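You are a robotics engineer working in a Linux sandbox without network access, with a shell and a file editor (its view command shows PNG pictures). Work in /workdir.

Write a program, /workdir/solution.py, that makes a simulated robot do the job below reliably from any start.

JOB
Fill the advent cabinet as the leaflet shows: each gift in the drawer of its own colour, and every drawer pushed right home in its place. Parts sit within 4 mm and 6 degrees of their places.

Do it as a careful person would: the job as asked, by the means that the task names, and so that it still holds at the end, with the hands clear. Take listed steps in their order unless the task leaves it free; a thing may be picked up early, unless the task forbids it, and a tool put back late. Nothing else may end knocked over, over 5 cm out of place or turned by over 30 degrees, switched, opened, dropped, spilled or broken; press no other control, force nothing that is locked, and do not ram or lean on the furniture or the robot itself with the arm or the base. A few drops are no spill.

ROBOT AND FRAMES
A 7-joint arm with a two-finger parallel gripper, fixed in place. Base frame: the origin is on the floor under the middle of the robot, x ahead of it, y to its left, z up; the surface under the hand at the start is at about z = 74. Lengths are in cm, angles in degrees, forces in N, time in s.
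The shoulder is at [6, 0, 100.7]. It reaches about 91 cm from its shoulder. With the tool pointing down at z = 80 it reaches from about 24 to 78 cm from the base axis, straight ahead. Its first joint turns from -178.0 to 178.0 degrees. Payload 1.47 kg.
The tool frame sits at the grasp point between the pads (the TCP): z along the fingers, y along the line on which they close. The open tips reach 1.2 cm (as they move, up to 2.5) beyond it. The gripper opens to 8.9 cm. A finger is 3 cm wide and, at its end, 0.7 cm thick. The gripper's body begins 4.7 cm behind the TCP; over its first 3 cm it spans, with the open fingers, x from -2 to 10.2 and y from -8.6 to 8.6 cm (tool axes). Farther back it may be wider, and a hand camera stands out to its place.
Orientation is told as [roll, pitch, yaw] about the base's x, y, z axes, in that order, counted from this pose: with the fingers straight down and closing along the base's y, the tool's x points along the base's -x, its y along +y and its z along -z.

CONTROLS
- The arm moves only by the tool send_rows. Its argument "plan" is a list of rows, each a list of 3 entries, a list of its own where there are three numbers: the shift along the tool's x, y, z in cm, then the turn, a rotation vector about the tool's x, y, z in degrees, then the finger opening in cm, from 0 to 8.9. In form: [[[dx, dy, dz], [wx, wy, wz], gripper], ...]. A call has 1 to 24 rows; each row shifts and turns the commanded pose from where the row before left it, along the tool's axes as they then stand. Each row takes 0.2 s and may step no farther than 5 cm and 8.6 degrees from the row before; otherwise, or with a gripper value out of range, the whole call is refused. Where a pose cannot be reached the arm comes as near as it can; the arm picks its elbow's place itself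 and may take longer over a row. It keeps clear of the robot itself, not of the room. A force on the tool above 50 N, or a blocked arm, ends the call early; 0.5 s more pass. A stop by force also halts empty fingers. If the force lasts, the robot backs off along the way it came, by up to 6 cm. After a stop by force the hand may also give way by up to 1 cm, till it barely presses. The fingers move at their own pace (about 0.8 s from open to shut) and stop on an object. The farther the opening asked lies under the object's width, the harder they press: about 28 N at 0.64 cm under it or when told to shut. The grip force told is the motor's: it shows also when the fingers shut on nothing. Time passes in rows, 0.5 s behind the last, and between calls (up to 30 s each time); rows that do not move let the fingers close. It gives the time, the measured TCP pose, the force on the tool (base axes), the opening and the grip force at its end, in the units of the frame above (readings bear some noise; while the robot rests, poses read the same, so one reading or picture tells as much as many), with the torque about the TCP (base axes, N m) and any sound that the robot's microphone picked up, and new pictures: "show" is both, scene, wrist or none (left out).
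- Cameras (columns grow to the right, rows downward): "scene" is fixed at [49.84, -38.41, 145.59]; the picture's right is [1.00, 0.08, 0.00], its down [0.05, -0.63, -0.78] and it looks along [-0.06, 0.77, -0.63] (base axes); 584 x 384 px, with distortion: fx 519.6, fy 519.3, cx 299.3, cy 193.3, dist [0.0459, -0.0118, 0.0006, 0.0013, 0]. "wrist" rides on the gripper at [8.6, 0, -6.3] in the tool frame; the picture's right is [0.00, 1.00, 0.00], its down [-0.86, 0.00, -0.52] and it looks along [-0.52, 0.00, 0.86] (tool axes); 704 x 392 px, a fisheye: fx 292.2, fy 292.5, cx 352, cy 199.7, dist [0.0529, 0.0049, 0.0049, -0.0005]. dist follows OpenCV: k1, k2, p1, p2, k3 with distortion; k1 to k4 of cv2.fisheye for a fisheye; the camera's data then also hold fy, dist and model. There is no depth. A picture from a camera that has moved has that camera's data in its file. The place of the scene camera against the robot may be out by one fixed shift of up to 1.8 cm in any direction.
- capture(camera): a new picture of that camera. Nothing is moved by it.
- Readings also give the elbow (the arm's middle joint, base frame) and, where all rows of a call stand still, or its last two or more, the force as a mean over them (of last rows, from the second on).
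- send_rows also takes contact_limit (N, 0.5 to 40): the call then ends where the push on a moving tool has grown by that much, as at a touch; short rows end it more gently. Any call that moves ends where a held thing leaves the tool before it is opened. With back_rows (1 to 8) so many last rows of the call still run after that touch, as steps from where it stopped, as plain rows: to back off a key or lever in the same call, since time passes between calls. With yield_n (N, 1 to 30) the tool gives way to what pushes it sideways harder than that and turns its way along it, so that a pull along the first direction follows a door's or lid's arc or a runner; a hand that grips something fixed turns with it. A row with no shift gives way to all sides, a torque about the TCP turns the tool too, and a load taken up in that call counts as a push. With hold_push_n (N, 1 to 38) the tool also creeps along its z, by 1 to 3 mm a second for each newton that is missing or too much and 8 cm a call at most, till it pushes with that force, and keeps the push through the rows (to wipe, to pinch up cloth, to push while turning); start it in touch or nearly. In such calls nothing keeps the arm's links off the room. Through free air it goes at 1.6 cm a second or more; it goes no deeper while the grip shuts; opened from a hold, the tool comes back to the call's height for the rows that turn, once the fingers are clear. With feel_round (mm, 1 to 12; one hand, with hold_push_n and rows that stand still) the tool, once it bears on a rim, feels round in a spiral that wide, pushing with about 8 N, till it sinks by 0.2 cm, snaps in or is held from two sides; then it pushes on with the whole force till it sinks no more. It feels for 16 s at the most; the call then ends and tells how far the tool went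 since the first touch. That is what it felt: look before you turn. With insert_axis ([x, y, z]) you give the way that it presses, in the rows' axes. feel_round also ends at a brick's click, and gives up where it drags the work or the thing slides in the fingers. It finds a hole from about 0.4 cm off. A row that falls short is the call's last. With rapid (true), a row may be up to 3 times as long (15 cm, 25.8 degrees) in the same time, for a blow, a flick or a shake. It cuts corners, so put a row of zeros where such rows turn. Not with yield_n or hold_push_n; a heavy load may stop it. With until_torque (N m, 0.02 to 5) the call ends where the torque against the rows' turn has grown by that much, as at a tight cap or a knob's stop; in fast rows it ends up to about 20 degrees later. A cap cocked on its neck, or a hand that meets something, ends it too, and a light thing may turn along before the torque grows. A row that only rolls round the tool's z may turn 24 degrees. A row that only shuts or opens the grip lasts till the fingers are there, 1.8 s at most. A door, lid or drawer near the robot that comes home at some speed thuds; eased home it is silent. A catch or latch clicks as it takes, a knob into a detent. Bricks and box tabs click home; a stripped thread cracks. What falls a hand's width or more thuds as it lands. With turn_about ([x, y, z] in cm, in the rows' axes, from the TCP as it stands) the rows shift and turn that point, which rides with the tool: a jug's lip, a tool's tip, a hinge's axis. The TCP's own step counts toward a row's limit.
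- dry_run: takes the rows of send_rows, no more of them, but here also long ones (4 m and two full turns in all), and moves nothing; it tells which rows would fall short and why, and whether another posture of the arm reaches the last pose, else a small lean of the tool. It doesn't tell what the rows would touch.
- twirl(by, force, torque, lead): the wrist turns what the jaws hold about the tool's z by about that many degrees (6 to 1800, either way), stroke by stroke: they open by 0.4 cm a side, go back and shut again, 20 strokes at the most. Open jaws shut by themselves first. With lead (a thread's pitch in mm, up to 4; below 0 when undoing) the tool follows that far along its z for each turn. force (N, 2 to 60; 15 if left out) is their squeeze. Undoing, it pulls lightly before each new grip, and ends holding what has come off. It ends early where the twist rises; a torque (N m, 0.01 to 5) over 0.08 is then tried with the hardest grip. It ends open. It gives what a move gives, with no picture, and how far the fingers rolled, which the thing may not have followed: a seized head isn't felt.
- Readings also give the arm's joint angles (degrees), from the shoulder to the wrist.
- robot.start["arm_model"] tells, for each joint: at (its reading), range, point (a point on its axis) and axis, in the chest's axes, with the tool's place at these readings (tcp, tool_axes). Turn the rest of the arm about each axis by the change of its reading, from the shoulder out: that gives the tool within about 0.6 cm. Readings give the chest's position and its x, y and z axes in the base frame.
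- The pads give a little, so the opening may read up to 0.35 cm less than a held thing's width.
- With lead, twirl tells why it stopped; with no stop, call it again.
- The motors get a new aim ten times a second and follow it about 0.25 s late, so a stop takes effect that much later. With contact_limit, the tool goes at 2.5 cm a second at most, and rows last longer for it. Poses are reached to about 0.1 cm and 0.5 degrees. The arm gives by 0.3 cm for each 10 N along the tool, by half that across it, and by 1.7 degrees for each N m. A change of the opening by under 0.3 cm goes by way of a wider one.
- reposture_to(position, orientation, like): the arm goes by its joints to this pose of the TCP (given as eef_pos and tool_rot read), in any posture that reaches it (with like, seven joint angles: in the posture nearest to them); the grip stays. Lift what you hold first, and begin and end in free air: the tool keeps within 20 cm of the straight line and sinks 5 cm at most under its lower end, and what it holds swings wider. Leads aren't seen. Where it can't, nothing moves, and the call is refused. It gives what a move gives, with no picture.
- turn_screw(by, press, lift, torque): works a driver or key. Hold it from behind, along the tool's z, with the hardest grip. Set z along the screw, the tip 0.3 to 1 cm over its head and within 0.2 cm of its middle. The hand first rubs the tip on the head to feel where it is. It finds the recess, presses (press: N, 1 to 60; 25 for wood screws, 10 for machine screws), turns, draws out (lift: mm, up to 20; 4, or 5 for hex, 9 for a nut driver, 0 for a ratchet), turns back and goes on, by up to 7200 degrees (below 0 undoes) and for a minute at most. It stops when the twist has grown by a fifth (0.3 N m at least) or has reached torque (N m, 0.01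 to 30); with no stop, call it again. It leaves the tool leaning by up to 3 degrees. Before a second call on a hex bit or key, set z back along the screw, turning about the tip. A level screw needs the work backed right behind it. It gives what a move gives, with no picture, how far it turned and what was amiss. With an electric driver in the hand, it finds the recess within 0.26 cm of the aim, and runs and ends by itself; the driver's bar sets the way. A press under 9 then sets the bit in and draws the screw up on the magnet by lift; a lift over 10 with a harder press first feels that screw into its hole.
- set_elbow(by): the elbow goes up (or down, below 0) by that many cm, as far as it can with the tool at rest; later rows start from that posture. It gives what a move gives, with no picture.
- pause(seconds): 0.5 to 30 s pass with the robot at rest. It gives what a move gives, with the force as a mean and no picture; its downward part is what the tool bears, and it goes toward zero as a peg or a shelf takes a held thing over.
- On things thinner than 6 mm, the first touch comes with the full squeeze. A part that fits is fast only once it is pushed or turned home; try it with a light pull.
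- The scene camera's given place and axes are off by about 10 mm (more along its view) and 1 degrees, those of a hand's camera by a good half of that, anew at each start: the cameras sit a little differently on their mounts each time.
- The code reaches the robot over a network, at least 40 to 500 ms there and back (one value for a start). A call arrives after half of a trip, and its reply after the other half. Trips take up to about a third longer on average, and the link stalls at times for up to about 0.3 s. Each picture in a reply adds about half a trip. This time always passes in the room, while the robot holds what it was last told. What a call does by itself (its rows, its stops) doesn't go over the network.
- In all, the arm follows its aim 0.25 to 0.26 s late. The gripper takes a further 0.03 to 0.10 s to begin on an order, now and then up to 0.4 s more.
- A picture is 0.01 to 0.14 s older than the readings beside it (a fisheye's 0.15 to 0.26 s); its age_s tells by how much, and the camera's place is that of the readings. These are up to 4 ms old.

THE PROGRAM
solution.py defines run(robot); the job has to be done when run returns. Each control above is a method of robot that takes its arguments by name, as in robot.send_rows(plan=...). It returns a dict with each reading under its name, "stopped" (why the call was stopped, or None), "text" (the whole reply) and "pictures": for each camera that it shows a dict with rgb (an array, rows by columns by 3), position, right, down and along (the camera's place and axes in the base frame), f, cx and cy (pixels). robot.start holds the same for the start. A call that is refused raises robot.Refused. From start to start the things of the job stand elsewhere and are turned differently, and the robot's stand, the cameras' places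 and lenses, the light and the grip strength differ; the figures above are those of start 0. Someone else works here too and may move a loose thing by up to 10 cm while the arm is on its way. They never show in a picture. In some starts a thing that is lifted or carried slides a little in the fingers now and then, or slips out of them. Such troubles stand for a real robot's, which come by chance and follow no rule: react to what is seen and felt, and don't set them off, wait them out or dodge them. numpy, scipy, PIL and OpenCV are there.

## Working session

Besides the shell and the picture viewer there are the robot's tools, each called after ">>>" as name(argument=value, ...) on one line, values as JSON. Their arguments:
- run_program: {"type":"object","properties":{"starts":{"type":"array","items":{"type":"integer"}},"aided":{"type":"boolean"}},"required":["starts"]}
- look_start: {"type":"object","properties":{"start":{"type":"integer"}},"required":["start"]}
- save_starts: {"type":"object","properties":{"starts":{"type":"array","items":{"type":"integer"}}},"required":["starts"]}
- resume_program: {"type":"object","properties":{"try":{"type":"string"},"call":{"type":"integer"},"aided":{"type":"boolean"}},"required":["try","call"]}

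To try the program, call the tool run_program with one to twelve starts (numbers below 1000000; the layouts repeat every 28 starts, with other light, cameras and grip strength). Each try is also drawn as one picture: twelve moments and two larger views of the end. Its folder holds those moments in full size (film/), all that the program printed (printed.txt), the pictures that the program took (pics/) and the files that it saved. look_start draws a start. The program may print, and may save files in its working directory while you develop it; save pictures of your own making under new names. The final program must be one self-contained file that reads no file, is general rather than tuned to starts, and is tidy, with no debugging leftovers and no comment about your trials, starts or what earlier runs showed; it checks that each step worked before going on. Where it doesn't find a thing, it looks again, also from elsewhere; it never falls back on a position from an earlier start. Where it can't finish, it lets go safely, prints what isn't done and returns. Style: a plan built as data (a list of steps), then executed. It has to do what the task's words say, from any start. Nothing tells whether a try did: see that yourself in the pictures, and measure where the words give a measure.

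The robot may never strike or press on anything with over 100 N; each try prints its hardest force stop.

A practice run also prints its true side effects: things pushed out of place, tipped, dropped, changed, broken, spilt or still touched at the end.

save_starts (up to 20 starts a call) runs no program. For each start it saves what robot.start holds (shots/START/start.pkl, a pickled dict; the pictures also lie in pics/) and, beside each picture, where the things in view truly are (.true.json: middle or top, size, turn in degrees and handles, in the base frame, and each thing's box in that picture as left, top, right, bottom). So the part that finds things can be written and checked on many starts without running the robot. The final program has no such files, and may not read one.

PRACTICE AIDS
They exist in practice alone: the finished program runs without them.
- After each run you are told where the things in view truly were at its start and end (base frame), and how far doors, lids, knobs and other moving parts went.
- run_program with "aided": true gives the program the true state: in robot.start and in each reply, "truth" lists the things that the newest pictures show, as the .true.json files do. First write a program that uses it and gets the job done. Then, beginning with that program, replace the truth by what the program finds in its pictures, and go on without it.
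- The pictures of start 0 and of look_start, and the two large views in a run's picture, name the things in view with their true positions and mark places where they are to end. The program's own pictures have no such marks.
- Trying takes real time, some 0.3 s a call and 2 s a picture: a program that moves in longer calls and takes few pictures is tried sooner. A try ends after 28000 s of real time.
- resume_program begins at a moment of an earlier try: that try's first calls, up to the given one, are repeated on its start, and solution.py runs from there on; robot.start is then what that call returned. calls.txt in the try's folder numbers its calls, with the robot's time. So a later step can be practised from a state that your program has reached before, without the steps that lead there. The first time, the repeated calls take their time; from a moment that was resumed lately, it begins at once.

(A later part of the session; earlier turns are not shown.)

```bash
cd /workdir && cat src/c_vision.py
```

```text
# ---------------------------------------------------------------- pictures

def ramp(value, start, width):
    return np.clip((value - start) / width + 0.5, 0, 1)


def lookup(layer, pixels):
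    """A picture layer's values at an array of pixel places; zero outside."""
    flat = pixels.reshape(-1, 2).astype(np.float32)
    rows = -(-len(flat) // 1000)
    grid = np.resize(flat, (rows, min(len(flat), 1000), 2))
    values = cv2.remap(layer, grid, None, cv2.INTER_LINEAR).reshape(-1, *layer.shape[2:])
    return values[:len(flat)].reshape(pixels.shape[:-1] + layer.shape[2:])


class Camera:
    """What is learnt about the hand camera: how it really sits on its mount, and its colour cast."""

    def __init__(self):
        self.error = np.eye(4)
        self.gain = None

    def balance(self, rgb):
        """Take the dark board in the middle of a picture for neutral grey."""
        middle = rgb[40:270, 100:-100].reshape(-1, 3).astype(float)
        value = middle.max(1)
        dark = middle[(value > 25) & (value < 100) & (middle.min(1) > 0.72 * value)]
        self.gain = dark.mean() / dark.mean(0) if len(dark) > 500 else np.ones(3)


class View:
    """A picture of the hand's fisheye camera, with the hand's pose and opening."""

    def __init__(self, picture, camera, tool, opening):
        self.camera, self.tool, self.opening = camera, tool, opening
        axes = np.array([picture["right"], picture["down"], picture["along"]]).T
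        self.given = pose(picture["position"], Rotation.from_matrix(axes).as_matrix())
        self.focal = np.array([picture["f"], picture["fy"]])
        self.centre = np.array([picture["cx"], picture["cy"]])
        self.dist = np.array(picture["dist"])
        if camera.gain is None:
            camera.balance(picture["rgb"])
        self.rgb = (picture["rgb"] * camera.gain / 255).astype(np.float32)
        self.hsv = cv2.cvtColor(cv2.GaussianBlur(self.rgb, (0, 0), 0.7), cv2.COLOR_RGB2HSV)
        self.paints = {}
        self.mask_fingers()

    @property
    def pose(self):
        return self.given @ self.camera.error

    @property
    def eye(self):
        return self.pose[:3, 3]

    def project(self, points):
        T = self.pose
        local = (points - T[:3, 3]) @ T[:3, :3]
        off = np.hypot(local[..., 0], local[..., 1]) + 1e-9
        angle = np.arctan2(off, local[..., 2])
        bent = angle * (1 + np.polyval([*self.dist[::-1], 0], np.minimum(angle, 1.6) ** 2))
        return local[..., :2] * (bent / off)[..., None] * self.focal + self.centre

    def cover(self, mask, points):
        """Clear the convex outline of the points out of a mask."""
        cv2.fillConvexPoly(mask, cv2.convexHull(self.project(points).round().astype(np.int32)), 0)

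    def mask_fingers(self):
        """Work out the lens's circle without the fingers."""
        mask = np.zeros(self.rgb.shape[:2], np.float32)
        cv2.circle(mask, tuple(self.centre.astype(int).tolist()), int(self.focal[0] * 1.15), 1, -1)
        for solid in finger_solids(self.opening):
            self.cover(mask, apply(self.tool, np.vstack([solid.corners, solid.edges(1.0)[:, 0]])))
        self.clear = cv2.erode(mask, np.ones((7, 7)), borderValue=0)

    def clear_of(self, things):
        mask = self.clear.copy()
        for thing in things:
            self.cover(mask, apply(thing.pose, thing.shape.outline))
        return cv2.erode(mask, np.ones((5, 5)))

    def paint(self, colour):
        """How well each pixel has this colour, from 0 to 1."""
        if colour not in self.paints:
            hue, saturation, value = cv2.split(self.hsv)
            if colour == "black":
                match = ramp(-value, -0.13, 0.1)
            elif colour == "dark":
                match = ramp(-saturation, -0.3, 0.15) * ramp(-value, -0.38, 0.15)
            elif colour == "white":
                match = ramp(-saturation, -0.2, 0.2) * ramp(value, 0.36, 0.15)
            elif colour == "print":
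                lines = ramp(cv2.morphologyEx(value, cv2.MORPH_BLACKHAT, np.ones((7, 7))), 0.12, 0.08)
                match = (5 * cv2.blur(lines, (25, 25))).clip(0, 1) * ramp(cv2.blur(self.paint("white"), (35, 35)), 0.3, 0.3)
            else:
                low, high, least = PAINTS[colour]
                off = np.abs(wrap(hue - (low + high) / 2))
                match = ramp(-off, (low - high) / 2, 4) * ramp(saturation, least, 0.1) * ramp(saturation * value, 0.05, 0.04)
            self.paints[colour] = match
        return self.paints[colour]


# ---------------------------------------------------------------- fitting shapes to edges

def hidden(origin, points, things):
    """Which points are behind one of the things."""
    behind = np.zeros(len(points), bool)
    if len(points):
        middle = points.mean(0)
        spread = np.linalg.norm(points - middle, axis=1).max()
        for other in things:
            reach = np.clip((other.place - origin) @ unit(middle - origin), 0, np.linalg.norm(middle - origin))
            if np.linalg.norm(origin + unit(middle - origin) * reach - other.place) < other.shape.radius + spread:
                back = inverse(other.pose)
                behind |= other.shape.entries(apply(back, origin), apply(back, points)).min(0) < 0.995
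    return behind


def visible_edges(thing, view, others, painted):
    """The edge points that a view should show: place, direction, a one pixel step outward, and if recessed.

    Of a coloured part, and of a recess, only the outline counts.
    """
    shape, eye = thing.shape, view.eye
    origin = apply(inverse(thing.pose), eye)
    point, along, first, second = shape.edges.transpose(1, 0, 2)
    ray = point - origin
    facing = ((ray * first).sum(1) < 0).astype(int) + ((ray * second).sum(1) < 0)
    across = unit(np.cross(ray, along))
    across *= np.sign((across * (first + second)).sum(1) + 1e-9)[:, None]
    keep = np.flatnonzero(np.where(shape.painted | shape.edge_recessed, facing == 1, facing > 0)
                          & (shape.edge_painted == painted) & (np.abs((unit(ray) * along).sum(1)) < 0.97))
    keep = keep[shape.entries(origin, (point + 0.02 * (first + second))[keep]).min(0) > 0.997]
    if shape.painted:
        alike = [s.painted == painted for s in shape.solids]
        keep = keep[np.isinf(shape.entries(origin, (point + 0.04 * across)[keep])[alike].min(0))]
    point = apply(thing.pose, point)
    if len(keep):
        keep = keep[lookup(view.clear, view.project(point[keep])) > 0.9]
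        keep = keep[~hidden(eye, point[keep], others)]
    step = across * np.linalg.norm(ray, axis=1, keepdims=True) / view.focal[0]
    R = thing.pose[:3, :3]
    return point[keep], along[keep] @ R.T, step[keep] @ R.T, shape.edge_recessed[keep]


def find_edges(thing, view, others, reach, painted):
    """Search across the expected edges. Gives the points, their steps, the offsets found and their weights."""
    point, along, step, recessed = visible_edges(thing, view, others, painted)
    if not len(point):
        return point, step, np.zeros(0), np.zeros(0)
    pixel = view.project(point)
    across = view.project(point + step) - pixel
    beside = 1.5 * unit(view.project(point + 0.05 * along) - pixel)
    offsets = np.arange(-reach - 2.5, reach + 2.6, 0.5)
    lines = pixel[:, None] + across[:, None] * offsets[:, None]
    lines = np.array([lines + k * beside[:, None] for k in (-1, 0, 1)])
    rgb = lookup(view.rgb, lines).mean(0)
    slope = np.linalg.norm(rgb[:, 2:] - rgb[:, :-2], axis=2)
    before, here, after = slope[:, 3:-5], slope[:, 4:-4], slope[:, 5:-3]
    grey = rgb.mean(2)
    weight = (here >= before) * (here > after) * np.clip(here / (grey[:, 5:-5] + 0.15) / 0.08 - 0.15, 0, 1)
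    weight[recessed] *= (grey[:, 4:-6] > grey[:, 6:-4])[recessed]
    if painted and not thing.is_packed:
        strength = lookup(view.paint(thing.colour), lines).mean(0) * np.ptp(rgb, axis=2)
        inside, outside = strength[:, :-10], strength[:, 10:]
        weight = weight * np.clip((inside - outside) / (inside + outside + 0.02), 0, 1) ** 2
    offsets = offsets[5:-5]
    rows = np.arange(len(point))
    best = (weight * here ** 0.3 * np.exp(-(offsets / reach) ** 2)).argmax(1)
    a, b, c = before[rows, best], here[rows, best], after[rows, best]
    found = offsets[best] + np.clip(0.25 * (c - a) / (2 * b - a - c + 1e-9), -0.5, 0.5)
    return point, step, found, weight[rows, best]


ANY_WAY = np.eye(6)
FLAT = ANY_WAY[:, [0, 1, 5]]


def moved(T, twist):
    """The pose shifted by twist[:3] and turned about its origin by twist[3:] (radians)."""
    return pose(T[:3, 3] + twist[:3], from_rotvec(np.degrees(twist[3:])) @ T[:3, :3])


def fit(things, views, others, reaches, freedoms=None, camera=None):
    """Move things till their edges lie on those in the views; with a camera, correct its mount too.

    A thing's freedom is a matrix whose columns are the twists that it may make.
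    """
    freedoms = freedoms or [ANY_WAY] * len(things)
    starts = np.cumsum([0] + [f.shape[1] for f in freedoms])
    size = starts[-1] + (6 if camera else 0)
    damping = [np.diag(f.T @ np.diag([1, 1, 1, 10, 10, 10]) @ f) for f in freedoms]
    damping = np.diag(np.concatenate(damping + ([[3, 3, 3, 1e4, 1e4, 1e4]] if camera else [])))
    for reach in reaches:
        blocks, offsets, weights = [], [], []
        for (i, thing), view in itertools.product(enumerate(things), views):
            rest = [t for t in (*things, *others) if t.name != thing.name]
            point, step, found, weight = find_edges(thing, view, rest, reach, thing.shape.painted)
            pull = step / (step ** 2).sum(1, keepdims=True)
            block = np.zeros((len(point), size))
            block[:, starts[i]:starts[i + 1]] = np.hstack([pull, np.cross(point - thing.place, pull)]) @ freedoms[i]
            if camera:
                R, eye = view.pose[:3, :3], view.eye
                block[:, -6:] = -np.hstack([pull @ R, np.cross(point - eye, pull) @ R])
            blocks.append(block)
            offsets.append(found)
            weights.append(weight)
        A, b, weight = np.vstack(blocks), np.concatenate(offsets), np.concatenate(weights)
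        change = np.zeros(size)
        for scale in np.maximum(0.7, reach * np.array([1, 0.5, 0.25, 0.25])):
            w = weight / (1 + ((A @ change - b) / scale) ** 2)
            change = np.linalg.solve(A.T @ (A * w[:, None]) + damping, A.T @ (w * b))
        for i, thing in enumerate(things):
            thing.pose = moved(thing.pose, freedoms[i] @ change[starts[i]:starts[i + 1]])
        if camera:
            camera.error = camera.error @ moved(np.eye(4), change[-6:])


def edge_support(thing, views, others, painted=None, tolerance=1.2):
    """The share of a thing's expected edges that the views show in their place."""
    painted = thing.shape.painted if painted is None else painted
    rest = [t for t in others if t.name != thing.name]
    shown = []
    for view in views:
        _, _, found, weight = find_edges(thing, view, rest, 2.5, painted)
        shown.append(np.sqrt(weight) * np.exp(-0.5 * (found / tolerance) ** 2))
    shown = np.concatenate(shown)
    return shown.sum() / (len(shown) + 5)



DISC = np.array([(x, y, 0) for x in np.linspace(-1, 1, 23) for y in np.linspace(-1, 1, 23) if x * x + y * y <= 1])


def overlap(part, views, others):
    """Compare a part's expected silhouette with its colour in the views.

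    Gives the overlap over the union, how well its knob or base matches, and the number of views' worth seen.
    """
    shape, back = part.shape, inverse(part.pose)
    others = [t for t in others if t.name != part.name]
    common = union = trim = trim_area = seen = 0
    for view in views:
        points = part.place + 1.15 * shape.radius * DISC @ align(Z, unit(part.place - view.eye)).T
        pixels = view.project(points)
        entries = shape.entries(apply(back, view.eye), apply(back, points))
        hit = np.isfinite(entries.min(0))
        painted = hit & np.array([s.painted for s in shape.solids])[entries.argmin(0)]
        rays = points - view.eye
        free = lookup(view.clear, pixels) > 0.9
        free &= ~hidden(view.eye, view.eye + rays * np.where(hit, entries.min(0), 1)[:, None], others)
        free &= painted | ~hidden(view.eye, view.eye + 1.5 * rays, [t for t in others if t.colour == part.colour])
        paint = lookup(view.paint(part.colour), pixels)
        if shape is PARCEL:
            paint = np.where(painted, np.maximum(paint, 0.9 * lookup(view.paint("white"), pixels)), paint)
        weight = (30 / np.linalg.norm(part.place - view.eye)) ** 2
        common += weight * (paint * painted)[free].sum()
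        union += weight * np.maximum(paint, painted)[free].sum()
        seen += (painted & free).sum() / max(1, painted.sum())
        if not shape.solids[-1].painted:
            trimmed = free & hit & ~painted
            trim += weight * (lookup(view.paint(shape.solids[-1].finish), pixels)[trimmed] - 0.5).sum()
            trim_area += weight * trimmed.sum()
    return common / (union + 1), trim / (trim_area + 10), seen
```

```bash
cd /workdir && cat src/d_search.py src/e_arm.py src/f_world.py
```

```text
# ---------------------------------------------------------------- searching the table

GRID_STEP, GRID_HALF, GRID_MIDDLE = 0.5, 160, np.array([40.0, 35.0])
GRID = np.dstack(np.meshgrid(*[np.arange(-GRID_HALF, GRID_HALF + 1) * GRID_STEP] * 2)) + GRID_MIDDLE


def votes(colour, z, views, covering=()):
    """For each place of the grid at one height, the share of the views that show a colour there."""
    points = np.dstack([GRID, np.full(GRID.shape[:2], z)])
    total, count = 0, 0.1
    for view in views:
        pixels = view.project(points)
        seen = lookup(view.clear_of(covering), pixels) * (35 / np.linalg.norm(points - view.eye, axis=2)) ** 2
        total, count = total + seen * lookup(view.paint(colour), pixels), count + seen
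    return (total / count).astype(np.float32)


def rim(colour, z, x, y, bands):
    """Signs along the four sides of a rectangle; a band is its distance outward from and to, and its weight."""
    return [(colour, z, [(x, (y[0] - b, y[0] - a), w) for a, b, w in bands]),
            (colour, z, [(x, (y[1] + a, y[1] + b), w) for a, b, w in bands]),
            (colour, z, [((x[0] - b, x[0] - a), y, w) for a, b, w in bands]),
            (colour, z, [((x[1] + a, x[1] + b), y, w) for a, b, w in bands])]


# A large thing is told by signs: a colour at a height, and weighted patches where it should or shouldn't be.
SIGNS = {
    BOARD: rim("dark", TABLE_Z + 0.9, both(BOARD_SIZE[0] / 2), both(BOARD_SIZE[1] / 2), [(-4, 0, 1), (0, 4, -1)]),
    CABINET: rim("white", BOARD_Z + 1.8, both(PLINTH[0] / 2), (0, PLINTH[1]), [(-3, -1.5, -0.6), (-1, 1, 1), (2, 4, -0.6)])
    + [("wood", BOARD_Z + 9, [(both(9), (1, 5), 0.5)])],
    LEAFLET: [("white", TABLE_Z + 1, [(both(20), (0.5, 3), 1), (both(20), (-4, -1), -1)]),
              ("white", TABLE_Z + 1, [((-20, -17), (0.5, 6), 1), ((-25, -22), (0.5, 6), -1)]),
              ("white", TABLE_Z + 1, [((17, 20), (0.5, 6), 1), ((22, 25), (0.5, 6), -1)]),
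              ("print", TABLE_Z + 12, [(both(20), (3, 9), 3)])]}


def likely_poses(shape, views, others, z, yaws, count):
    """Upright poses at which the signs of a large thing are best met."""
    maps = {key: votes(*key, views, others) for key in {sign[:2] for sign in SIGNS[shape]}}
    size, found = GRID.shape[:2], []
    for yaw in yaws:
        spin = cv2.getRotationMatrix2D((GRID_HALF, GRID_HALF), yaw, 1)
        sums = {key: np.pad(cv2.integral(cv2.warpAffine(m, spin, size), sdepth=cv2.CV_32F), 80, "edge")
                for key, m in maps.items()}
        score = 0
        for colour, height, patches in SIGNS[shape]:
            contrast = 0
            for x, y, weight in patches:
                (x0, x1), (y0, y1) = (np.array([x, y]) / GRID_STEP).round().astype(int) + [80, 81]
                a, b, c, d = (sums[colour, height][j:j + size[0], i:i + size[1]] for j in (y0, y1) for i in (x0, x1))
                contrast = contrast + (a - b - c + d) * np.float32(weight / ((x1 - x0) * (y1 - y0)))
            score = score + np.sqrt(contrast.clip(0) + 0.03)
        offset = GRID.reshape(-1, 2)[score.argmax()] - GRID_MIDDLE
        found.append((score.max(), pose((*GRID_MIDDLE, z), turn(Z, yaw)) @ pose((*offset, 0))))
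    poses = []
    for _, T in sorted(found, key=lambda f: -f[0]):
        if all(distance > 3 or angle > 15 for distance, angle in (apart(T, other) for other in poses)):
            poses.append(T)
    return poses[:count]


def best_fit(thing, poses, views, others, freedom):
    """Fit a large thing from each of the poses. Gives the share of its edges seen at the best, and that pose."""
    options = [thing.at(T) for T in poses]
    for option in options:
        fit([option], views, others, [9, 6], [FLAT])
        fit([option], views, others, [6, 4], [freedom])
    return max(((edge_support(o, views, others), o.pose) for o in options), key=lambda o: o[0])


def find_blob(part, views, others):
    """Where the views best agree on a patch of a part's colour and size, and how well it is filled."""
    covering = [t for t in others if t.shape in (CABINET, LEAFLET) or t.colour == part.colour]
    seen = votes(part.colour, BOARD_Z + 0.8, views, covering)
    fill = cv2.GaussianBlur(seen, (0, 0), 3.2 if part.shape is DRAWER else 1.4)
    if part.shape is not DRAWER:
        fill -= 0.7 * cv2.GaussianBlur(seen, (0, 0), 4.5)
    return GRID.reshape(-1, 2)[fill.argmax()], fill.max()


def board_margin(board, points):
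    """How far points lie inside the board's outline, seen from above."""
    return (np.array(BOARD_SIZE[:2]) / 2 - np.abs(apply(inverse(board.pose), points)[..., :2])).min(-1)


def likeness(part, views, others):
    """A score for a part's pose: about 1 where the views show it just so."""
    cover, trim, _ = overlap(part, views, others)
    return 0.7 * cover + 0.3 * edge_support(part, views, others) + 0.15 * trim


def find_rest(part, place, views, others, board):
    """Try the ways in which a part may lie near a place: on the board, beside it, or leaning on its edge."""
    shape, middle = part.shape, np.array([*place[:2], BOARD_Z])
    margin, near = board_margin(board, middle), shape.radius + 0.3
    floors = [z for z, possible in ((BOARD_Z, margin > -0.6), (TABLE_Z, margin < 0.6 - shape.high[1])) if possible]
    inward = unit(np.array([board_margin(board, middle + 0.1 * axis) - margin for axis in (X, Y, Z)]))
    lean = turn(np.cross(inward, Z), np.degrees(np.arctan(0.8 / shape.radius)))
    options = []
    for up, period in RESTS[shape]:
        for yaw in range(0, period, 30 if period < 360 else 45):
            R, doubt = turn(Z, yaw) @ align(up, Z), 0.0 if up is Z else 0.04
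            options += [(part.at(standing(shape, place, R, z)), FLAT, doubt) for z in floors]
            if abs(margin) < near:
                options.append((part.at(standing(shape, place, lean @ R, TABLE_Z)), ANY_WAY, doubt + 0.02))
    for option, freedom, _ in options:
        fit([option], views[:2], others, [8, 5], [freedom])
    options.sort(key=lambda o: o[2] - sum(np.multiply(overlap(o[0], views[:2], others), (1, 0.2, 0))))
    scored = []
    for option, freedom, doubt in options[:6]:
        fit([option], views, others, [5, 3, 3], [freedom])
        if freedom is FLAT or abs(option.bottom - TABLE_Z) < 0.6:
            scored.append((likeness(option, views, others) - doubt, option.pose))
    return max(scored, key=lambda o: o[0], default=(0, None))


def face_knob(drawer, views, others):
    """Of a drawer's two poses with the same silhouette, the one at which the knob shows."""
    options = [drawer.at(drawer.pose @ pose(R=turn(Z, a))) for a in (0, 180)]
    return max(options, key=lambda o: overlap(o, views, others)[1] + 2 * edge_support(o, views, others, False)).pose
# ---------------------------------------------------------------- the arm

REST_AXES = np.diag([-1.0, 1.0, -1.0])
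WRIST_LENGTH = 24.7
STRIDE = 3.0


def hand(towards, pitch=0.0):
    """Tool axes with the camera on the side of this heading, and the fingers tipped that way by pitch."""
    return turn(Z, towards) @ turn(Y, -pitch) @ np.diag([1.0, -1.0, -1.0])


class Kinematics:
    """The arm's model. Postures are planned with the elbow upright and the wrist clearly bent down."""

    PLANNED = [0, 1, 3, 4, 5, 6]

    def __init__(self, start):
        model, chest = start["arm_model"], np.array(start["chest position"])
        self.zero = np.array(model["at"])
        self.points, self.axes = np.array(model["point"]) + chest, unit(np.array(model["axis"]))
        self.tool = pose(np.array(model["tcp"]) + chest, np.array(model["tool_axes"]).T)
        self.shoulder = self.points[0]
        self.low, self.high = (np.array(model["range"]) + [10, -10]).T
        self.low[3:6], self.high[3:5] = (31, -110, 10), (161, 110)

    def forward(self, joints):
        """The tool's pose, and a point on each joint's axis with its direction."""
        R, t = np.eye(3), np.zeros(3)
        points, axes = np.empty((7, 3)), np.empty((7, 3))
        for i in range(7):
            points[i], axes[i] = R @ self.points[i] + t, R @ self.axes[i]
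            R = R @ turn(self.axes[i], joints[i] - self.zero[i])
            t = points[i] - R @ self.points[i]
        return pose(t, R) @ self.tool, points, axes

    def polar(self, point):
        """The distance and the bearing of a point from the shoulder, seen from above."""
        offset = point[:2] - self.shoulder[:2]
        return np.linalg.norm(offset), heading(offset)

    def cartesian(self, radius, bearing, z):
        return turn(Z, bearing) @ X * radius + [*self.shoulder[:2], z]

    def solve(self, T, seed):
        """The posture near the seed that reaches a pose with room to spare, or None."""
        joints = np.array(seed, float)
        joints[2] = 0
        for _ in range(25):
            now, points, axes = self.forward(joints)
            turn_left = 0.5 * np.cross(now[:3, :3].T, T[:3, :3].T).sum(0)
            error = np.r_[(T[:3, 3] - now[:3, 3]) / 30, turn_left]
            if np.abs(error).max() < 1e-3:
                fits = (joints >= self.low).all() and (joints <= self.high).all() and apart(now, T)[1] < 1
                return joints if fits else None
            J = np.vstack([np.cross(axes, now[:3, 3] - points).T / 30, axes.T])[:, self.PLANNED]
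            step = J.T @ np.linalg.solve(J @ J.T + 1e-4 * np.eye(6), error)
            joints[self.PLANNED] += np.degrees(step) * min(1, 0.6 / np.abs(step).max())
        return None

    def posture(self, T):
        """A posture for a pose, or None."""
        wrist = apply(T, (0, 0, -WRIST_LENGTH))
        if np.linalg.norm(wrist - self.shoulder) > 72:
            return None
        radius, bearing = self.polar(wrist)
        shoulder, elbow = np.interp(radius, [20, 50, 72], [-30, 20, 65]), np.interp(radius, [20, 50, 72], [155, 105, 45])
        bend = turn(Y, shoulder + elbow).T @ turn(Z, bearing).T @ T[:3, 2]
        roll, spin = np.clip(heading(bend), -100, 100), self.parameters(T)[5]
        return self.solve(T, [bearing, shoulder, 0, elbow, roll, max(20, angle_between(bend, Z)), -spin - roll / 2])

    def track(self, poses):
        """The postures along a way, or None if the arm can't follow it."""
        postures = [self.posture(poses[0])]
        for T in poses[1:]:
            if postures[-1] is None:
                break
            postures.append(self.solve(T, postures[-1]))
        return None if postures[-1] is None else postures

    def parameters(self, T):
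        """A tool pose as the arm sees it: radius, bearing, height, two angles of lean, and the hand's spin."""
        radius, bearing = self.polar(T[:3, 3])
        R = turn(Z, bearing).T @ T[:3, :3]
        lean = align(-Z, R[:, 2])
        return np.array([radius, bearing, T[2, 3], *rotvec(lean)[:2], heading(lean.T @ R[:, 0])])

    def from_parameters(self, radius, bearing, z, roll, pitch, spin):
        return pose(self.cartesian(radius, bearing, z), turn(Z, bearing) @ from_rotvec((roll, pitch, 0)) @ hand(spin))

    def arc(self, A, B):
        """Poses on the way from A (left out) to B that goes round the robot and never winds the wrist up."""
        a, b = self.parameters(A), self.parameters(B)
        length = np.linalg.norm([b[0] - a[0], np.radians(b[1] - a[1]) * max(a[0], b[0]), b[2] - a[2]])
        angle = abs(b[1] + b[5] - a[1] - a[5]) + np.linalg.norm((b - a)[3:5])
        n = int(max(length / STRIDE, angle / 7.5)) + 1
        return [self.from_parameters(*(a + (b - a) * k / n)) for k in range(1, n + 1)]


def line(A, B, step=STRIDE):
    """Poses on the straight way from A (left out) to B."""
    distance, angle = apart(A, B)
    n = int(max(distance / step, angle / 8.4)) + 1
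    w = rotvec(A[:3, :3].T @ B[:3, :3])
    return [pose(A[:3, 3] + (B[:3, 3] - A[:3, 3]) * k / n, A[:3, :3] @ from_rotvec(w * k / n))
            for k in range(1, n + 1)]


class Arm:
    """Sends moves to the robot and keeps its last readings."""

    def __init__(self, robot):
        self.robot, self.grip = robot, WIDE_OPEN
        self.note(robot.start)

    def note(self, reading):
        turned = Rotation.from_euler("xyz", reading["tool_rot"], degrees=True).as_matrix()
        self.reading, self.opening = reading, reading["opening"]
        self.pose = pose(reading["eef_pos"], turned @ REST_AXES)

    def send(self, rows, **options):
        """Gives True if all rows ran."""
        for first in range(0, len(rows), 24):
            self.note(self.robot.send_rows(plan=rows[first:first + 24], **options))
            if self.reading["stopped"] or any(key.startswith("out of reach") for key in self.reading):
                return False
        return True

    def rest(self, rows=1, **options):
        return self.send([[[0, 0, 0], [0, 0, 0], self.grip]] * rows, **options)

        self.grip = float(np.clip(opening, 0, WIDE_OPEN))
        self.rest(2)

    def follow(self, poses, pace=4.0, **options):
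        """Go through the poses, at most pace cm in a row."""
        rows, now = [], self.pose
        for target in poses:
            for T in line(now, target, pace):
                step = inverse(now) @ T
                rows.append([step[:3, 3].tolist(), rotvec(step[:3, :3]).tolist(), self.grip])
                now = T
        return self.send(rows, **options)

    def settle(self, T, within=0.05):
        """Take out what is left of the error at a pose."""
        for _ in range(4):
            distance, angle = apart(self.pose, T)
            if distance < within and angle < 10 * within:
                break
            self.follow([T], 0.5)

    def reposture(self, T, joints):
        """Go to a pose by the joints."""
        angles = Rotation.from_matrix(T[:3, :3] @ REST_AXES).as_euler("xyz", degrees=True)
        self.note(self.robot.reposture_to(position=T[:3, 3].tolist(), orientation=angles.tolist(), like=joints.tolist()))


# ---------------------------------------------------------------- what is where

class World:
    """The things on the table, as far as the pictures have shown them. A thing without a pose is missing."""

    def __init__(self, arm):
        self.arm, self.camera = arm, Camera()
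        self.table = Thing("table", TABLE, T=pose(Z * TABLE_Z))
        self.board, self.leaflet = Thing("board", BOARD), Thing("leaflet", LEAFLET)
        self.cabinet = Thing("cabinet", CABINET)
        self.drawers = {c: Thing(f"{c} drawer", DRAWER, c) for c, _, _, _ in LEAFLET_STEPS}
        self.gifts = {c: Thing(f"{c} gift", shape, c) for c, shape, _, _ in LEAFLET_STEPS}
        self.parts = [*self.drawers.values(), *self.gifts.values()]
        self.things = [self.board, self.cabinet, self.leaflet, *self.parts]

    def known(self):
        """The things found, but for the board that lies under them."""
        return [t for t in self.things[1:] if t.pose is not None]

    def besides(self, thing):
        """The things found, but for this one and what it holds."""
        return [t for t in self.known() if t is not thing and t.holder is not thing and not t.is_packed]

    def missing(self):
        return [t for t in self.things if t.offset is None]

    def loose(self):
        return [t for t in self.parts if t.holder is None and t.pose is not None]

    def picture(self):
        self.arm.rest(show="wrist")
        return View(self.arm.reading["pictures"]["wrist"], self.camera, self.arm.pose, self.arm.opening)

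    def calibrate(self, things, views, reaches):
        """Learn the camera's place from things that are known to stand flat."""
        fit(things, views, self.known(), reaches, [FLAT] * len(things), self.camera)
        for view in views:
            view.mask_fingers()

    def find(self, thing, views):
        """Search the views for a thing; it gets a pose only if they show it well."""
        others = self.besides(thing)
        if thing is self.board:
            poses = likely_poses(BOARD, views, [], TABLE_Z, range(0, 180, 3), 1)
            score, T = best_fit(thing, poses, views, [], FLAT)
            found = score > 0.25
        elif thing is self.leaflet:
            facing = heading(self.board.place) - 90 + np.arange(-60, 61, 3)
            poses = likely_poses(LEAFLET, views, [t for t in others if t is self.cabinet], TABLE_Z, facing, 3)
            score, T = best_fit(thing, poses, views, others, FLAT)
            found = score > 0.4
        elif thing is self.cabinet:
            poses = likely_poses(CABINET, views, [], BOARD_Z, range(0, 360, 3), 2)
            poses += [T @ pose(Y * (PLINTH[1] - 2 * PLINTH_LIP), turn(Z, 180)) for T in poses]
            score, T = best_fit(thing, poses, views, others, ANY_WAY)
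            found = score > 0.68
        else:
            place, fill = find_blob(thing, views, others)
            return fill > (0.55 if thing.shape is DRAWER else 0.15) and self.identify(thing, place, views)
        thing.pose = T if found else None
        return found

    def identify(self, part, place, views):
        """Work out how a loose part lies near a place."""
        others = self.besides(part)
        guess = part.at(pose((*place[:2], BOARD_Z + 1)))
        views = sorted(views, key=lambda v: np.linalg.norm(v.eye - guess.place) / (overlap(guess, [v], others)[2] + 1e-3))
        score, T = find_rest(part, place, views[:4], others, self.board)
        if score < 0.45 or overlap(part.at(T), views[:4], others)[2] < 0.6:
            return False
        part.put(face_knob(part.at(T), views[:4], others) if part.shape is DRAWER else T)
        return True

    def review(self, view):
        """Mark those things as missing that the view should show, but doesn't."""
        for part in self.loose():
            if np.linalg.norm(part.place - view.eye) < 40:
                cover, _, seen = overlap(part, [view], self.besides(part))
                if seen > 0.8 and cover < 0.25:
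                    part.put(None)

    def follow_cabinet(self, view):
        """Correct the cabinet's place from a near view; it is missing if the view doesn't show it there."""
        cabinet = self.cabinet
        fit([cabinet], [view], self.known(), [14, 8, 5, 3, 3], [FLAT])
        if edge_support(cabinet, [view], self.known(), tolerance=2) < 0.55:
            cabinet.put(None)

    def follow_load(self, load, view):
        """Find how a held part sits in the fingers. Gives how far it has slid and turned, in the tool's axes."""
        before, R = load.pose, self.arm.pose[:3, :3]
        freedom = np.zeros((6, 3))
        freedom[:3, 0], freedom[:3, 1], freedom[3:, 2] = R[:, 0], R[:, 2], R[:, 1]
        fit([load], [view], self.besides(load), [16, 10, 6, 4, 3], [freedom])
        return R.T @ (load.place - before[:3, 3]), R[:, 1] @ rotvec(load.pose[:3, :3] @ before[:3, :3].T)

    def follow_drawer(self, drawer, view):
        """Find how far out of its cell a drawer stands. Gives False if the view doesn't show it there."""
        along = np.r_[self.cabinet.pose[:3, 1], 0, 0, 0][:, None]
        fit([drawer], [view], self.besides(drawer), [14, 8, 4, 3], [along])
        return overlap(drawer, [view], self.besides(drawer))[0] > 0.5
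```

```bash
cd /workdir && cat src/g_planner.py
```

```text
# ---------------------------------------------------------------- planning grips and ways

HOVER = 7.0            # the hand looks at a thing from this far over its grip
FRONT_PITCH = 30.0     # the hand's lean while it works at the cabinet's front
LOOK_GAP = 3.5         # a held drawer waits this far before its cell while the camera takes aim
SLIDE_IN = 3.3         # how far a drawer is slid into its cell before it is let go
GIFT_BITE = 0.7        # how much of a gift the fingertips cover to put it in
TIPS_IN_DRAWER = 0.6   # fingers that hold a gift fit this far into a drawer

Grip = namedtuple("Grip", "pose width opening")
Move = namedtuple("Move", "grip target")

# Grips on a loose part: the hand's pitch, and how far the fingertips' middle is off the part's along z and x.
BITES = [(0, 0.3, 0), (15, 0.3, 0.4), (-15, 0.3, -0.4), (30, 0.3, 0.8), (0, -0.25, 0), (-30, 0.3, -0.8),
         (45, 0.3, 1.1), (60, -0.35, 0.2), (-30, -0.2, 0.7)]


def above(T):
    """The pose over a grip from which the hand looks and comes down; the gable's grip is high already."""
    return shifted(T, Z * (HOVER if T[2, 3] < BOARD_Z + 12 else HOVER - 2))


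def grips_at(tips, R, width):
    """A grip with the middle of the fingertips at a place, for a roomy and for a narrow approach."""
    T = pose(tips - R[:, 2] * tip_reach(width), R)
    return [Grip(T, width, round(width + room, 1)) for room in (1.7, 0.9)]


def width_along(shape, axis):
    return np.ptp(np.vstack([s.corners for s in shape.solids if s.painted]) @ axis)


def loose_grips(part):
    """Grips on a part however it lies, in its own frame."""
    up = part.pose[2, :3]
    axes = [X, Y, Z]
    if part.shape in (REEL, POT):
        first = heading(up) + 90
        axes = [turn(Z, first + a) @ X for a in range(0, 180, 30)] + [Z]
    grips = []
    for y in [sign * axis for axis in axes for sign in (1, -1) if abs(axis @ up) < 0.55]:
        z = unit(y * (y @ up) - up)
        for pitch, deep, aside in BITES:
            R = np.array([np.cross(y, z), y, z]).T @ turn(Y, pitch)
            over_knob = part.shape is DRAWER and y[1] != 0
            tips = Z * 0.4 if over_knob else R @ (aside, 0, deep)
            grips += grips_at(tips, R, width_along(part.shape, y))
    return grips


def grips_for(grips, up):
    """Those grips with which a part can be set down with this axis up."""
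    return [g for g in grips for x, y, z in [up @ g.pose[:3, :3]] if -0.52 < x < 0.88 and abs(y) < 0.1 and z < 0]


def top_grips(gift):
    """Grips on the very top of an upright gift, across that side which goes along the drawer."""
    step = {PARCEL: 180, CUBE: 90}.get(gift.shape, 30)
    tips = Z * (gift.shape.high[2] - GIFT_BITE)
    return [g for a in range(0, 360, step) for g in grips_at(tips, hand(a), width_along(gift.shape, hand(a)[:, 1]))]


def front_grips():
    """Grips on the front of a drawer's sides, which leave the rest free to go into a cell."""
    R = hand(90, FRONT_PITCH)
    w, d, h = DRAWER_SIZE
    corner = R[:, 0] * FINGER_HALF_WIDTH
    return grips_at(np.array([0, d / 2 - SLIDE_IN - 0.25 - corner[1], 0.4 - h / 2 + corner[2]]), R, w)


def gable_grips():
    tips = np.array([0, BODY_DEPTH - GABLE_THICKNESS / 2, GABLE_TOP - 3.6])
    return [Grip(pose(tips - hand(a, p)[:, 2] * tip_reach(0.4), hand(a, p)), GABLE_THICKNESS, 3.0)
            for p in (0, 15, 30) for a in (0, 180)]


def drop_poses():
    """The hand's poses, in a drawer's frame, at which it lets a gift go."""
    return [pose(Z * (DRAWER_SIZE[2] / 2 - TIPS_IN_DRAWER + tip_reach(2.5)), hand(a)) for a in (0, 180)]


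def push_pose(short):
    """The hand's pose, in the frame of a drawer that is home, with the fingers so far short of its front."""
    R = hand(90, FRONT_PITCH)
    return pose(np.array([0, -DRAWER_SIZE[1] / 2 - short, 0.2]) - R @ (FINGER_HALF_WIDTH, 0, tip_reach(2.1)), R)


def before_cell(distance):
    """A drawer's pose, in the frame of its home, with its back so far before the cabinet's front."""
    return pose((0, -DRAWER_SIZE[1] - HOME_DEPTH - distance, 0.12))


class Planner:
    """Finds grips, spots and ways that the arm can reach without touching anything."""

    def __init__(self, kinematics, world):
        self.kinematics, self.world = kinematics, world

    def obstacles(self, but=()):
        return [t for t in self.world.known()
                if t not in but and t.holder not in but and t.holder is not self.world.arm and not t.is_packed]

    def touched(self, bodies, obstacles, margin):
        """The obstacles that one of the bodies comes too near to."""
        return [t for t in obstacles if any(gap(b, t) < margin + (1.2 if t.shape is LEAFLET else 0) for b in bodies)]

    def hand_at(self, T, opening):
        return Thing("hand", hand_shape(round(opening, 1)), T=T)

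    def is_clear(self, T, opening, obstacles, margin=0.3):
        body = self.hand_at(T, opening)
        return (all(gap(body, floor) > 0.15 for floor in (self.world.table, self.world.board) if floor.pose is not None)
                and not any(self.touched([body], [t], margin) for t in obstacles))

    def can_descend(self, T, grip, obstacles):
        """Whether the hand can come down to a pose from above, and close or open there."""
        way = [T] + line(T, above(T), 2.4)
        margin = 0.15 + (grip.opening - grip.width) / 5
        return (self.is_clear(T, grip.width, [], margin) and all(self.is_clear(P, grip.opening, obstacles, margin) for P in way)
                and self.kinematics.track([way[-1], T]) is not None)

    def strain(self, T):
        """How awkward a pose is for the arm."""
        radius, _, _, roll, pitch, spin = self.kinematics.parameters(T)
        return np.hypot(roll, pitch) / 12 + (spin / 110) ** 4 + (max(0, abs(radius - 53) - 8) / 7) ** 2

    def usable_grips(self, thing, grips, obstacles=None):
        """Those of the grips with which the hand can take a thing, the best first."""
        obstacles = self.obstacles([thing]) if obstacles is None else obstacles
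        now = self.kinematics.parameters(self.world.arm.pose)[5]

        def cost(grip):
            T = thing.pose @ grip.pose
            return (self.strain(T) + abs(self.kinematics.parameters(T)[5] - now) / 150
                    + 3 * (grip.opening - grip.width < 1.2) + 2 * (grip.width > 5) + abs(T[2, 1]) * 3)

        return (g for g in sorted(grips, key=cost) if self.can_descend(thing.pose @ g.pose, g, obstacles))

    def has_grip(self, thing, grips, obstacles=None):
        return next(self.usable_grips(thing, grips, obstacles), None) is not None

    def is_flat(self, part):
        """Whether a part stands level, well on the board or well beside it."""
        margins = board_margin(self.world.board, apply(part.pose, part.shape.solids[-3 if part.shape is DRAWER else -1].corners))
        return part.tilt < 1 and (margins.min() > -0.6 or margins.max() < 0)

    def is_ready(self, part, obstacles):
        """Whether a gift can be picked, or a drawer be filled and picked, right where it stands."""
        if not self.is_flat(part):
            return False
        if part.shape is not DRAWER:
            return self.has_grip(part, top_grips(part), obstacles)
        drops = [Grip(T, 2.5, 3.4) for T in drop_poses()]
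        return (self.has_grip(part, front_grips()[:1], obstacles) and self.has_grip(part, drops, obstacles)
                and not self.touched([part], obstacles, 1.0))

    def spots(self, part, up, obstacles):
        """Free poses on the board for a part with one of its axes up, the handiest first."""
        board, shape = self.world.board, part.shape
        half = np.array(BOARD_SIZE[:2]) / 2 - shape.radius - 0.5
        places = apply(board.pose, [(x, y, 0) for x in np.linspace(*both(half[0]), 23) for y in np.linspace(*both(half[1]), 10)])
        room = np.min([t.shape.hull.distance(apply(inverse(t.pose), places + Z * 2)) - 3 * (t.shape.radius > 10)
                       for t in obstacles], axis=0) - shape.high[1]
        radius = np.array([self.kinematics.polar(p)[0] for p in places])
        cost = (np.linalg.norm(places - part.place, axis=1) / 15 + (np.maximum(0, np.abs(radius - 53) - 4) / 5) ** 2
                + np.maximum(0, 5 - room) * 0.7)
        for i in [i for i in np.argsort(cost) if room[i] > 1.2][:45]:
            facing = self.kinematics.polar(places[i])[1] - 90
            for yaw in (0, 40, -40, 80, -80, 120, -120, 180):
                yield standing(shape, places[i], turn(Z, facing + yaw) @ align(up, Z), BOARD_Z)

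    def move_to_spot(self, part, up, accept, keep_clear=(), held_by=None):
        """A grip and a free spot, with this axis of the part up, that accept(part there, obstacles) agrees to."""
        obstacles = self.obstacles([part])
        grips = [held_by] if held_by else list(itertools.islice(self.usable_grips(part, grips_for(loose_grips(part), up)), 6))
        for target in self.spots(part, up, obstacles + list(keep_clear)) if grips else ():
            there = part.at(target)
            if self.touched([there], obstacles + list(keep_clear), 1.2) or not accept(there, obstacles):
                continue
            for grip in grips:
                T = target @ grip.pose
                if abs(self.kinematics.parameters(T)[5]) < 155 and self.can_descend(T, grip, obstacles):
                    return Move(grip, target)
        return None

    def relocation(self, part, keep_clear=()):
        """A move that makes a part ready, or brings it nearer to that. A toppled one is turned a quarter at a time."""
        up = part.pose[2, :3]
        axis = np.eye(3)[np.abs(up).argmax()] * np.sign(up[np.abs(up).argmax()])
        if part.shape in (REEL, POT) and not axis[2]:
            axis = unit(up * (1, 1, 0))

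        def can_be_righted(there, obstacles):
            return self.has_grip(there, grips_for(loose_grips(there), Z), obstacles)

        if axis[2] > 0:
            aims = [(Z, self.is_ready), (Z, lambda *_: True)]
        elif axis[2] < 0:
            aims = [(side, can_be_righted) for side in (Y, X, -Y, -X)] + [(axis, lambda *_: True)]
        else:
            aims = [(Z, self.is_ready), (axis, can_be_righted)]
        return next(filter(None, (self.move_to_spot(part, *aim, keep_clear) for aim in aims)), None)

    def in_the_way(self, part):
        """The fewest things that must go for the hand to take a part, and the hand where it would grip."""
        fixed = [t for t in self.obstacles([part]) if t.shape in (CABINET, LEAFLET)]
        for standing_by in (fixed, [t for t in fixed if t.shape is LEAFLET]):
            options = []
            for grip in itertools.islice(self.usable_grips(part, loose_grips(part), standing_by), 20):
                T = part.pose @ grip.pose
                hands = [self.hand_at(P, grip.opening) for P in (T, shifted(T, Z * 3.5), above(T))]
                options.append((self.touched(hands, self.obstacles([part]), 0.6), hands))
            options = [(things, hands) for things, hands in options if things]
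            if options:
                return min(options, key=lambda o: len(o[0]))
        return [], []

    def lane(self, cabinet, home):
        """The hand's poses as it brings a drawer down before a cell, slides it in and pushes it home."""
        grip = front_grips()[0].pose
        way = [cabinet @ home @ before_cell(d) @ grip for d in (LOOK_GAP, 0.5, -SLIDE_IN)]
        return [shifted(way[0], Z * 4), *way, cabinet @ home @ push_pose(0)]

    def is_workable(self, T):
        """Whether a cabinet at this pose stands flat on the board with all of its cells in easy reach."""
        plinth = apply(T, CABINET.solids[0].corners)
        lanes = [self.lane(T, cell(column, row)) for column in (0, 3) for row in (0, 1)]
        leaflet = [t for t in self.obstacles() if t.shape is LEAFLET]
        return (board_margin(self.world.board, plinth).min() > -0.5 and angle_between(T[:3, 2], Z) < 1.5
                and abs(self.kinematics.parameters(lanes[0][1])[5] + self.kinematics.parameters(lanes[3][1])[5]) < 110
                and all(self.kinematics.track(way) and self.is_clear(way[-1], 6, leaflet) for way in lanes))

    def cabinet_move(self, keep_clear=()):
        """A move that makes the cabinet workable with the fewest parts in its way, and those parts."""
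        cabinet, board = self.world.cabinet, self.world.board.pose
        if board[:2, 1] @ (board[:2, 3] - self.kinematics.shoulder[:2]) < 0:
            board = board @ pose(R=turn(Z, 180))
        fixed = [t for t in self.obstacles([cabinet]) if t.shape is LEAFLET]
        options = []
        for x, y in itertools.product(range(-15, 16, 3), (6, 3, 0)):
            there = cabinet.at(board @ pose((x, y, BOARD_SIZE[2])))
            if not self.touched([there], [*fixed, *keep_clear], 1.5):
                crowd = self.touched([there], self.world.loose(), 2.4)
                options.append((len(crowd) + abs(x) / 7 + (6 - y) / 3, there.pose, crowd))
        grips = list(self.usable_grips(cabinet, gable_grips(), fixed))
        for _, target, crowd in sorted(options, key=lambda o: o[0]):
            for grip in grips if self.is_workable(target) else ():
                if self.can_descend(target @ grip.pose, grip, fixed):
                    return Move(grip, target), crowd
        return None, []

    def route(self, goal, opening, load=None):
        """The lowest free way to a pose, as legs: up, across and down. None if there is none."""
        start, obstacles = self.world.arm.pose, self.obstacles([load] if load else [])
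        lowest = max(start[2, 3], goal[2, 3])
        for height in [lowest] + [z for z in range(83, 112, 3) if z > lowest + 1]:
            A, B = (shifted(T, Z * (height - T[2, 3])) for T in (start, goal))
            legs = [line(start, A), self.kinematics.arc(A, B), line(B, goal)]
            way = [T for leg in legs for T in leg if apart(T, start)[0] + apart(T, start)[1] / 5 > 0.8] or [goal]
            if all(self.is_passable(T, opening, load, obstacles, start, goal) for T in way):
                postures = self.kinematics.track(way)
                if postures and all(self.forearm_is_clear(q) for q in postures[::2]):
                    return legs
        return None

    def is_passable(self, T, opening, load, obstacles, start, goal):
        """Whether the hand and its load have room at a pose of a way; less will do near its ends."""
        aside = min(np.linalg.norm((T - E)[:2, 3]) + apart(T, E)[1] / 5 for E in (start, goal))
        margin = min(1.2, 0.1 + 0.4 * aside)
        return (self.is_clear(T, opening, obstacles, margin)
                and not (load and self.touched([load.at(T @ load.offset)], obstacles, margin)))

    def forearm_is_clear(self, joints):
        points = np.linspace(*self.kinematics.forward(joints)[1][[3, 5]], 8)
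        return all(t.shape.hull.distance(apply(inverse(t.pose), points)).min() > 6.5
                   for t in self.obstacles() if t.shape in (CABINET, LEAFLET))
```

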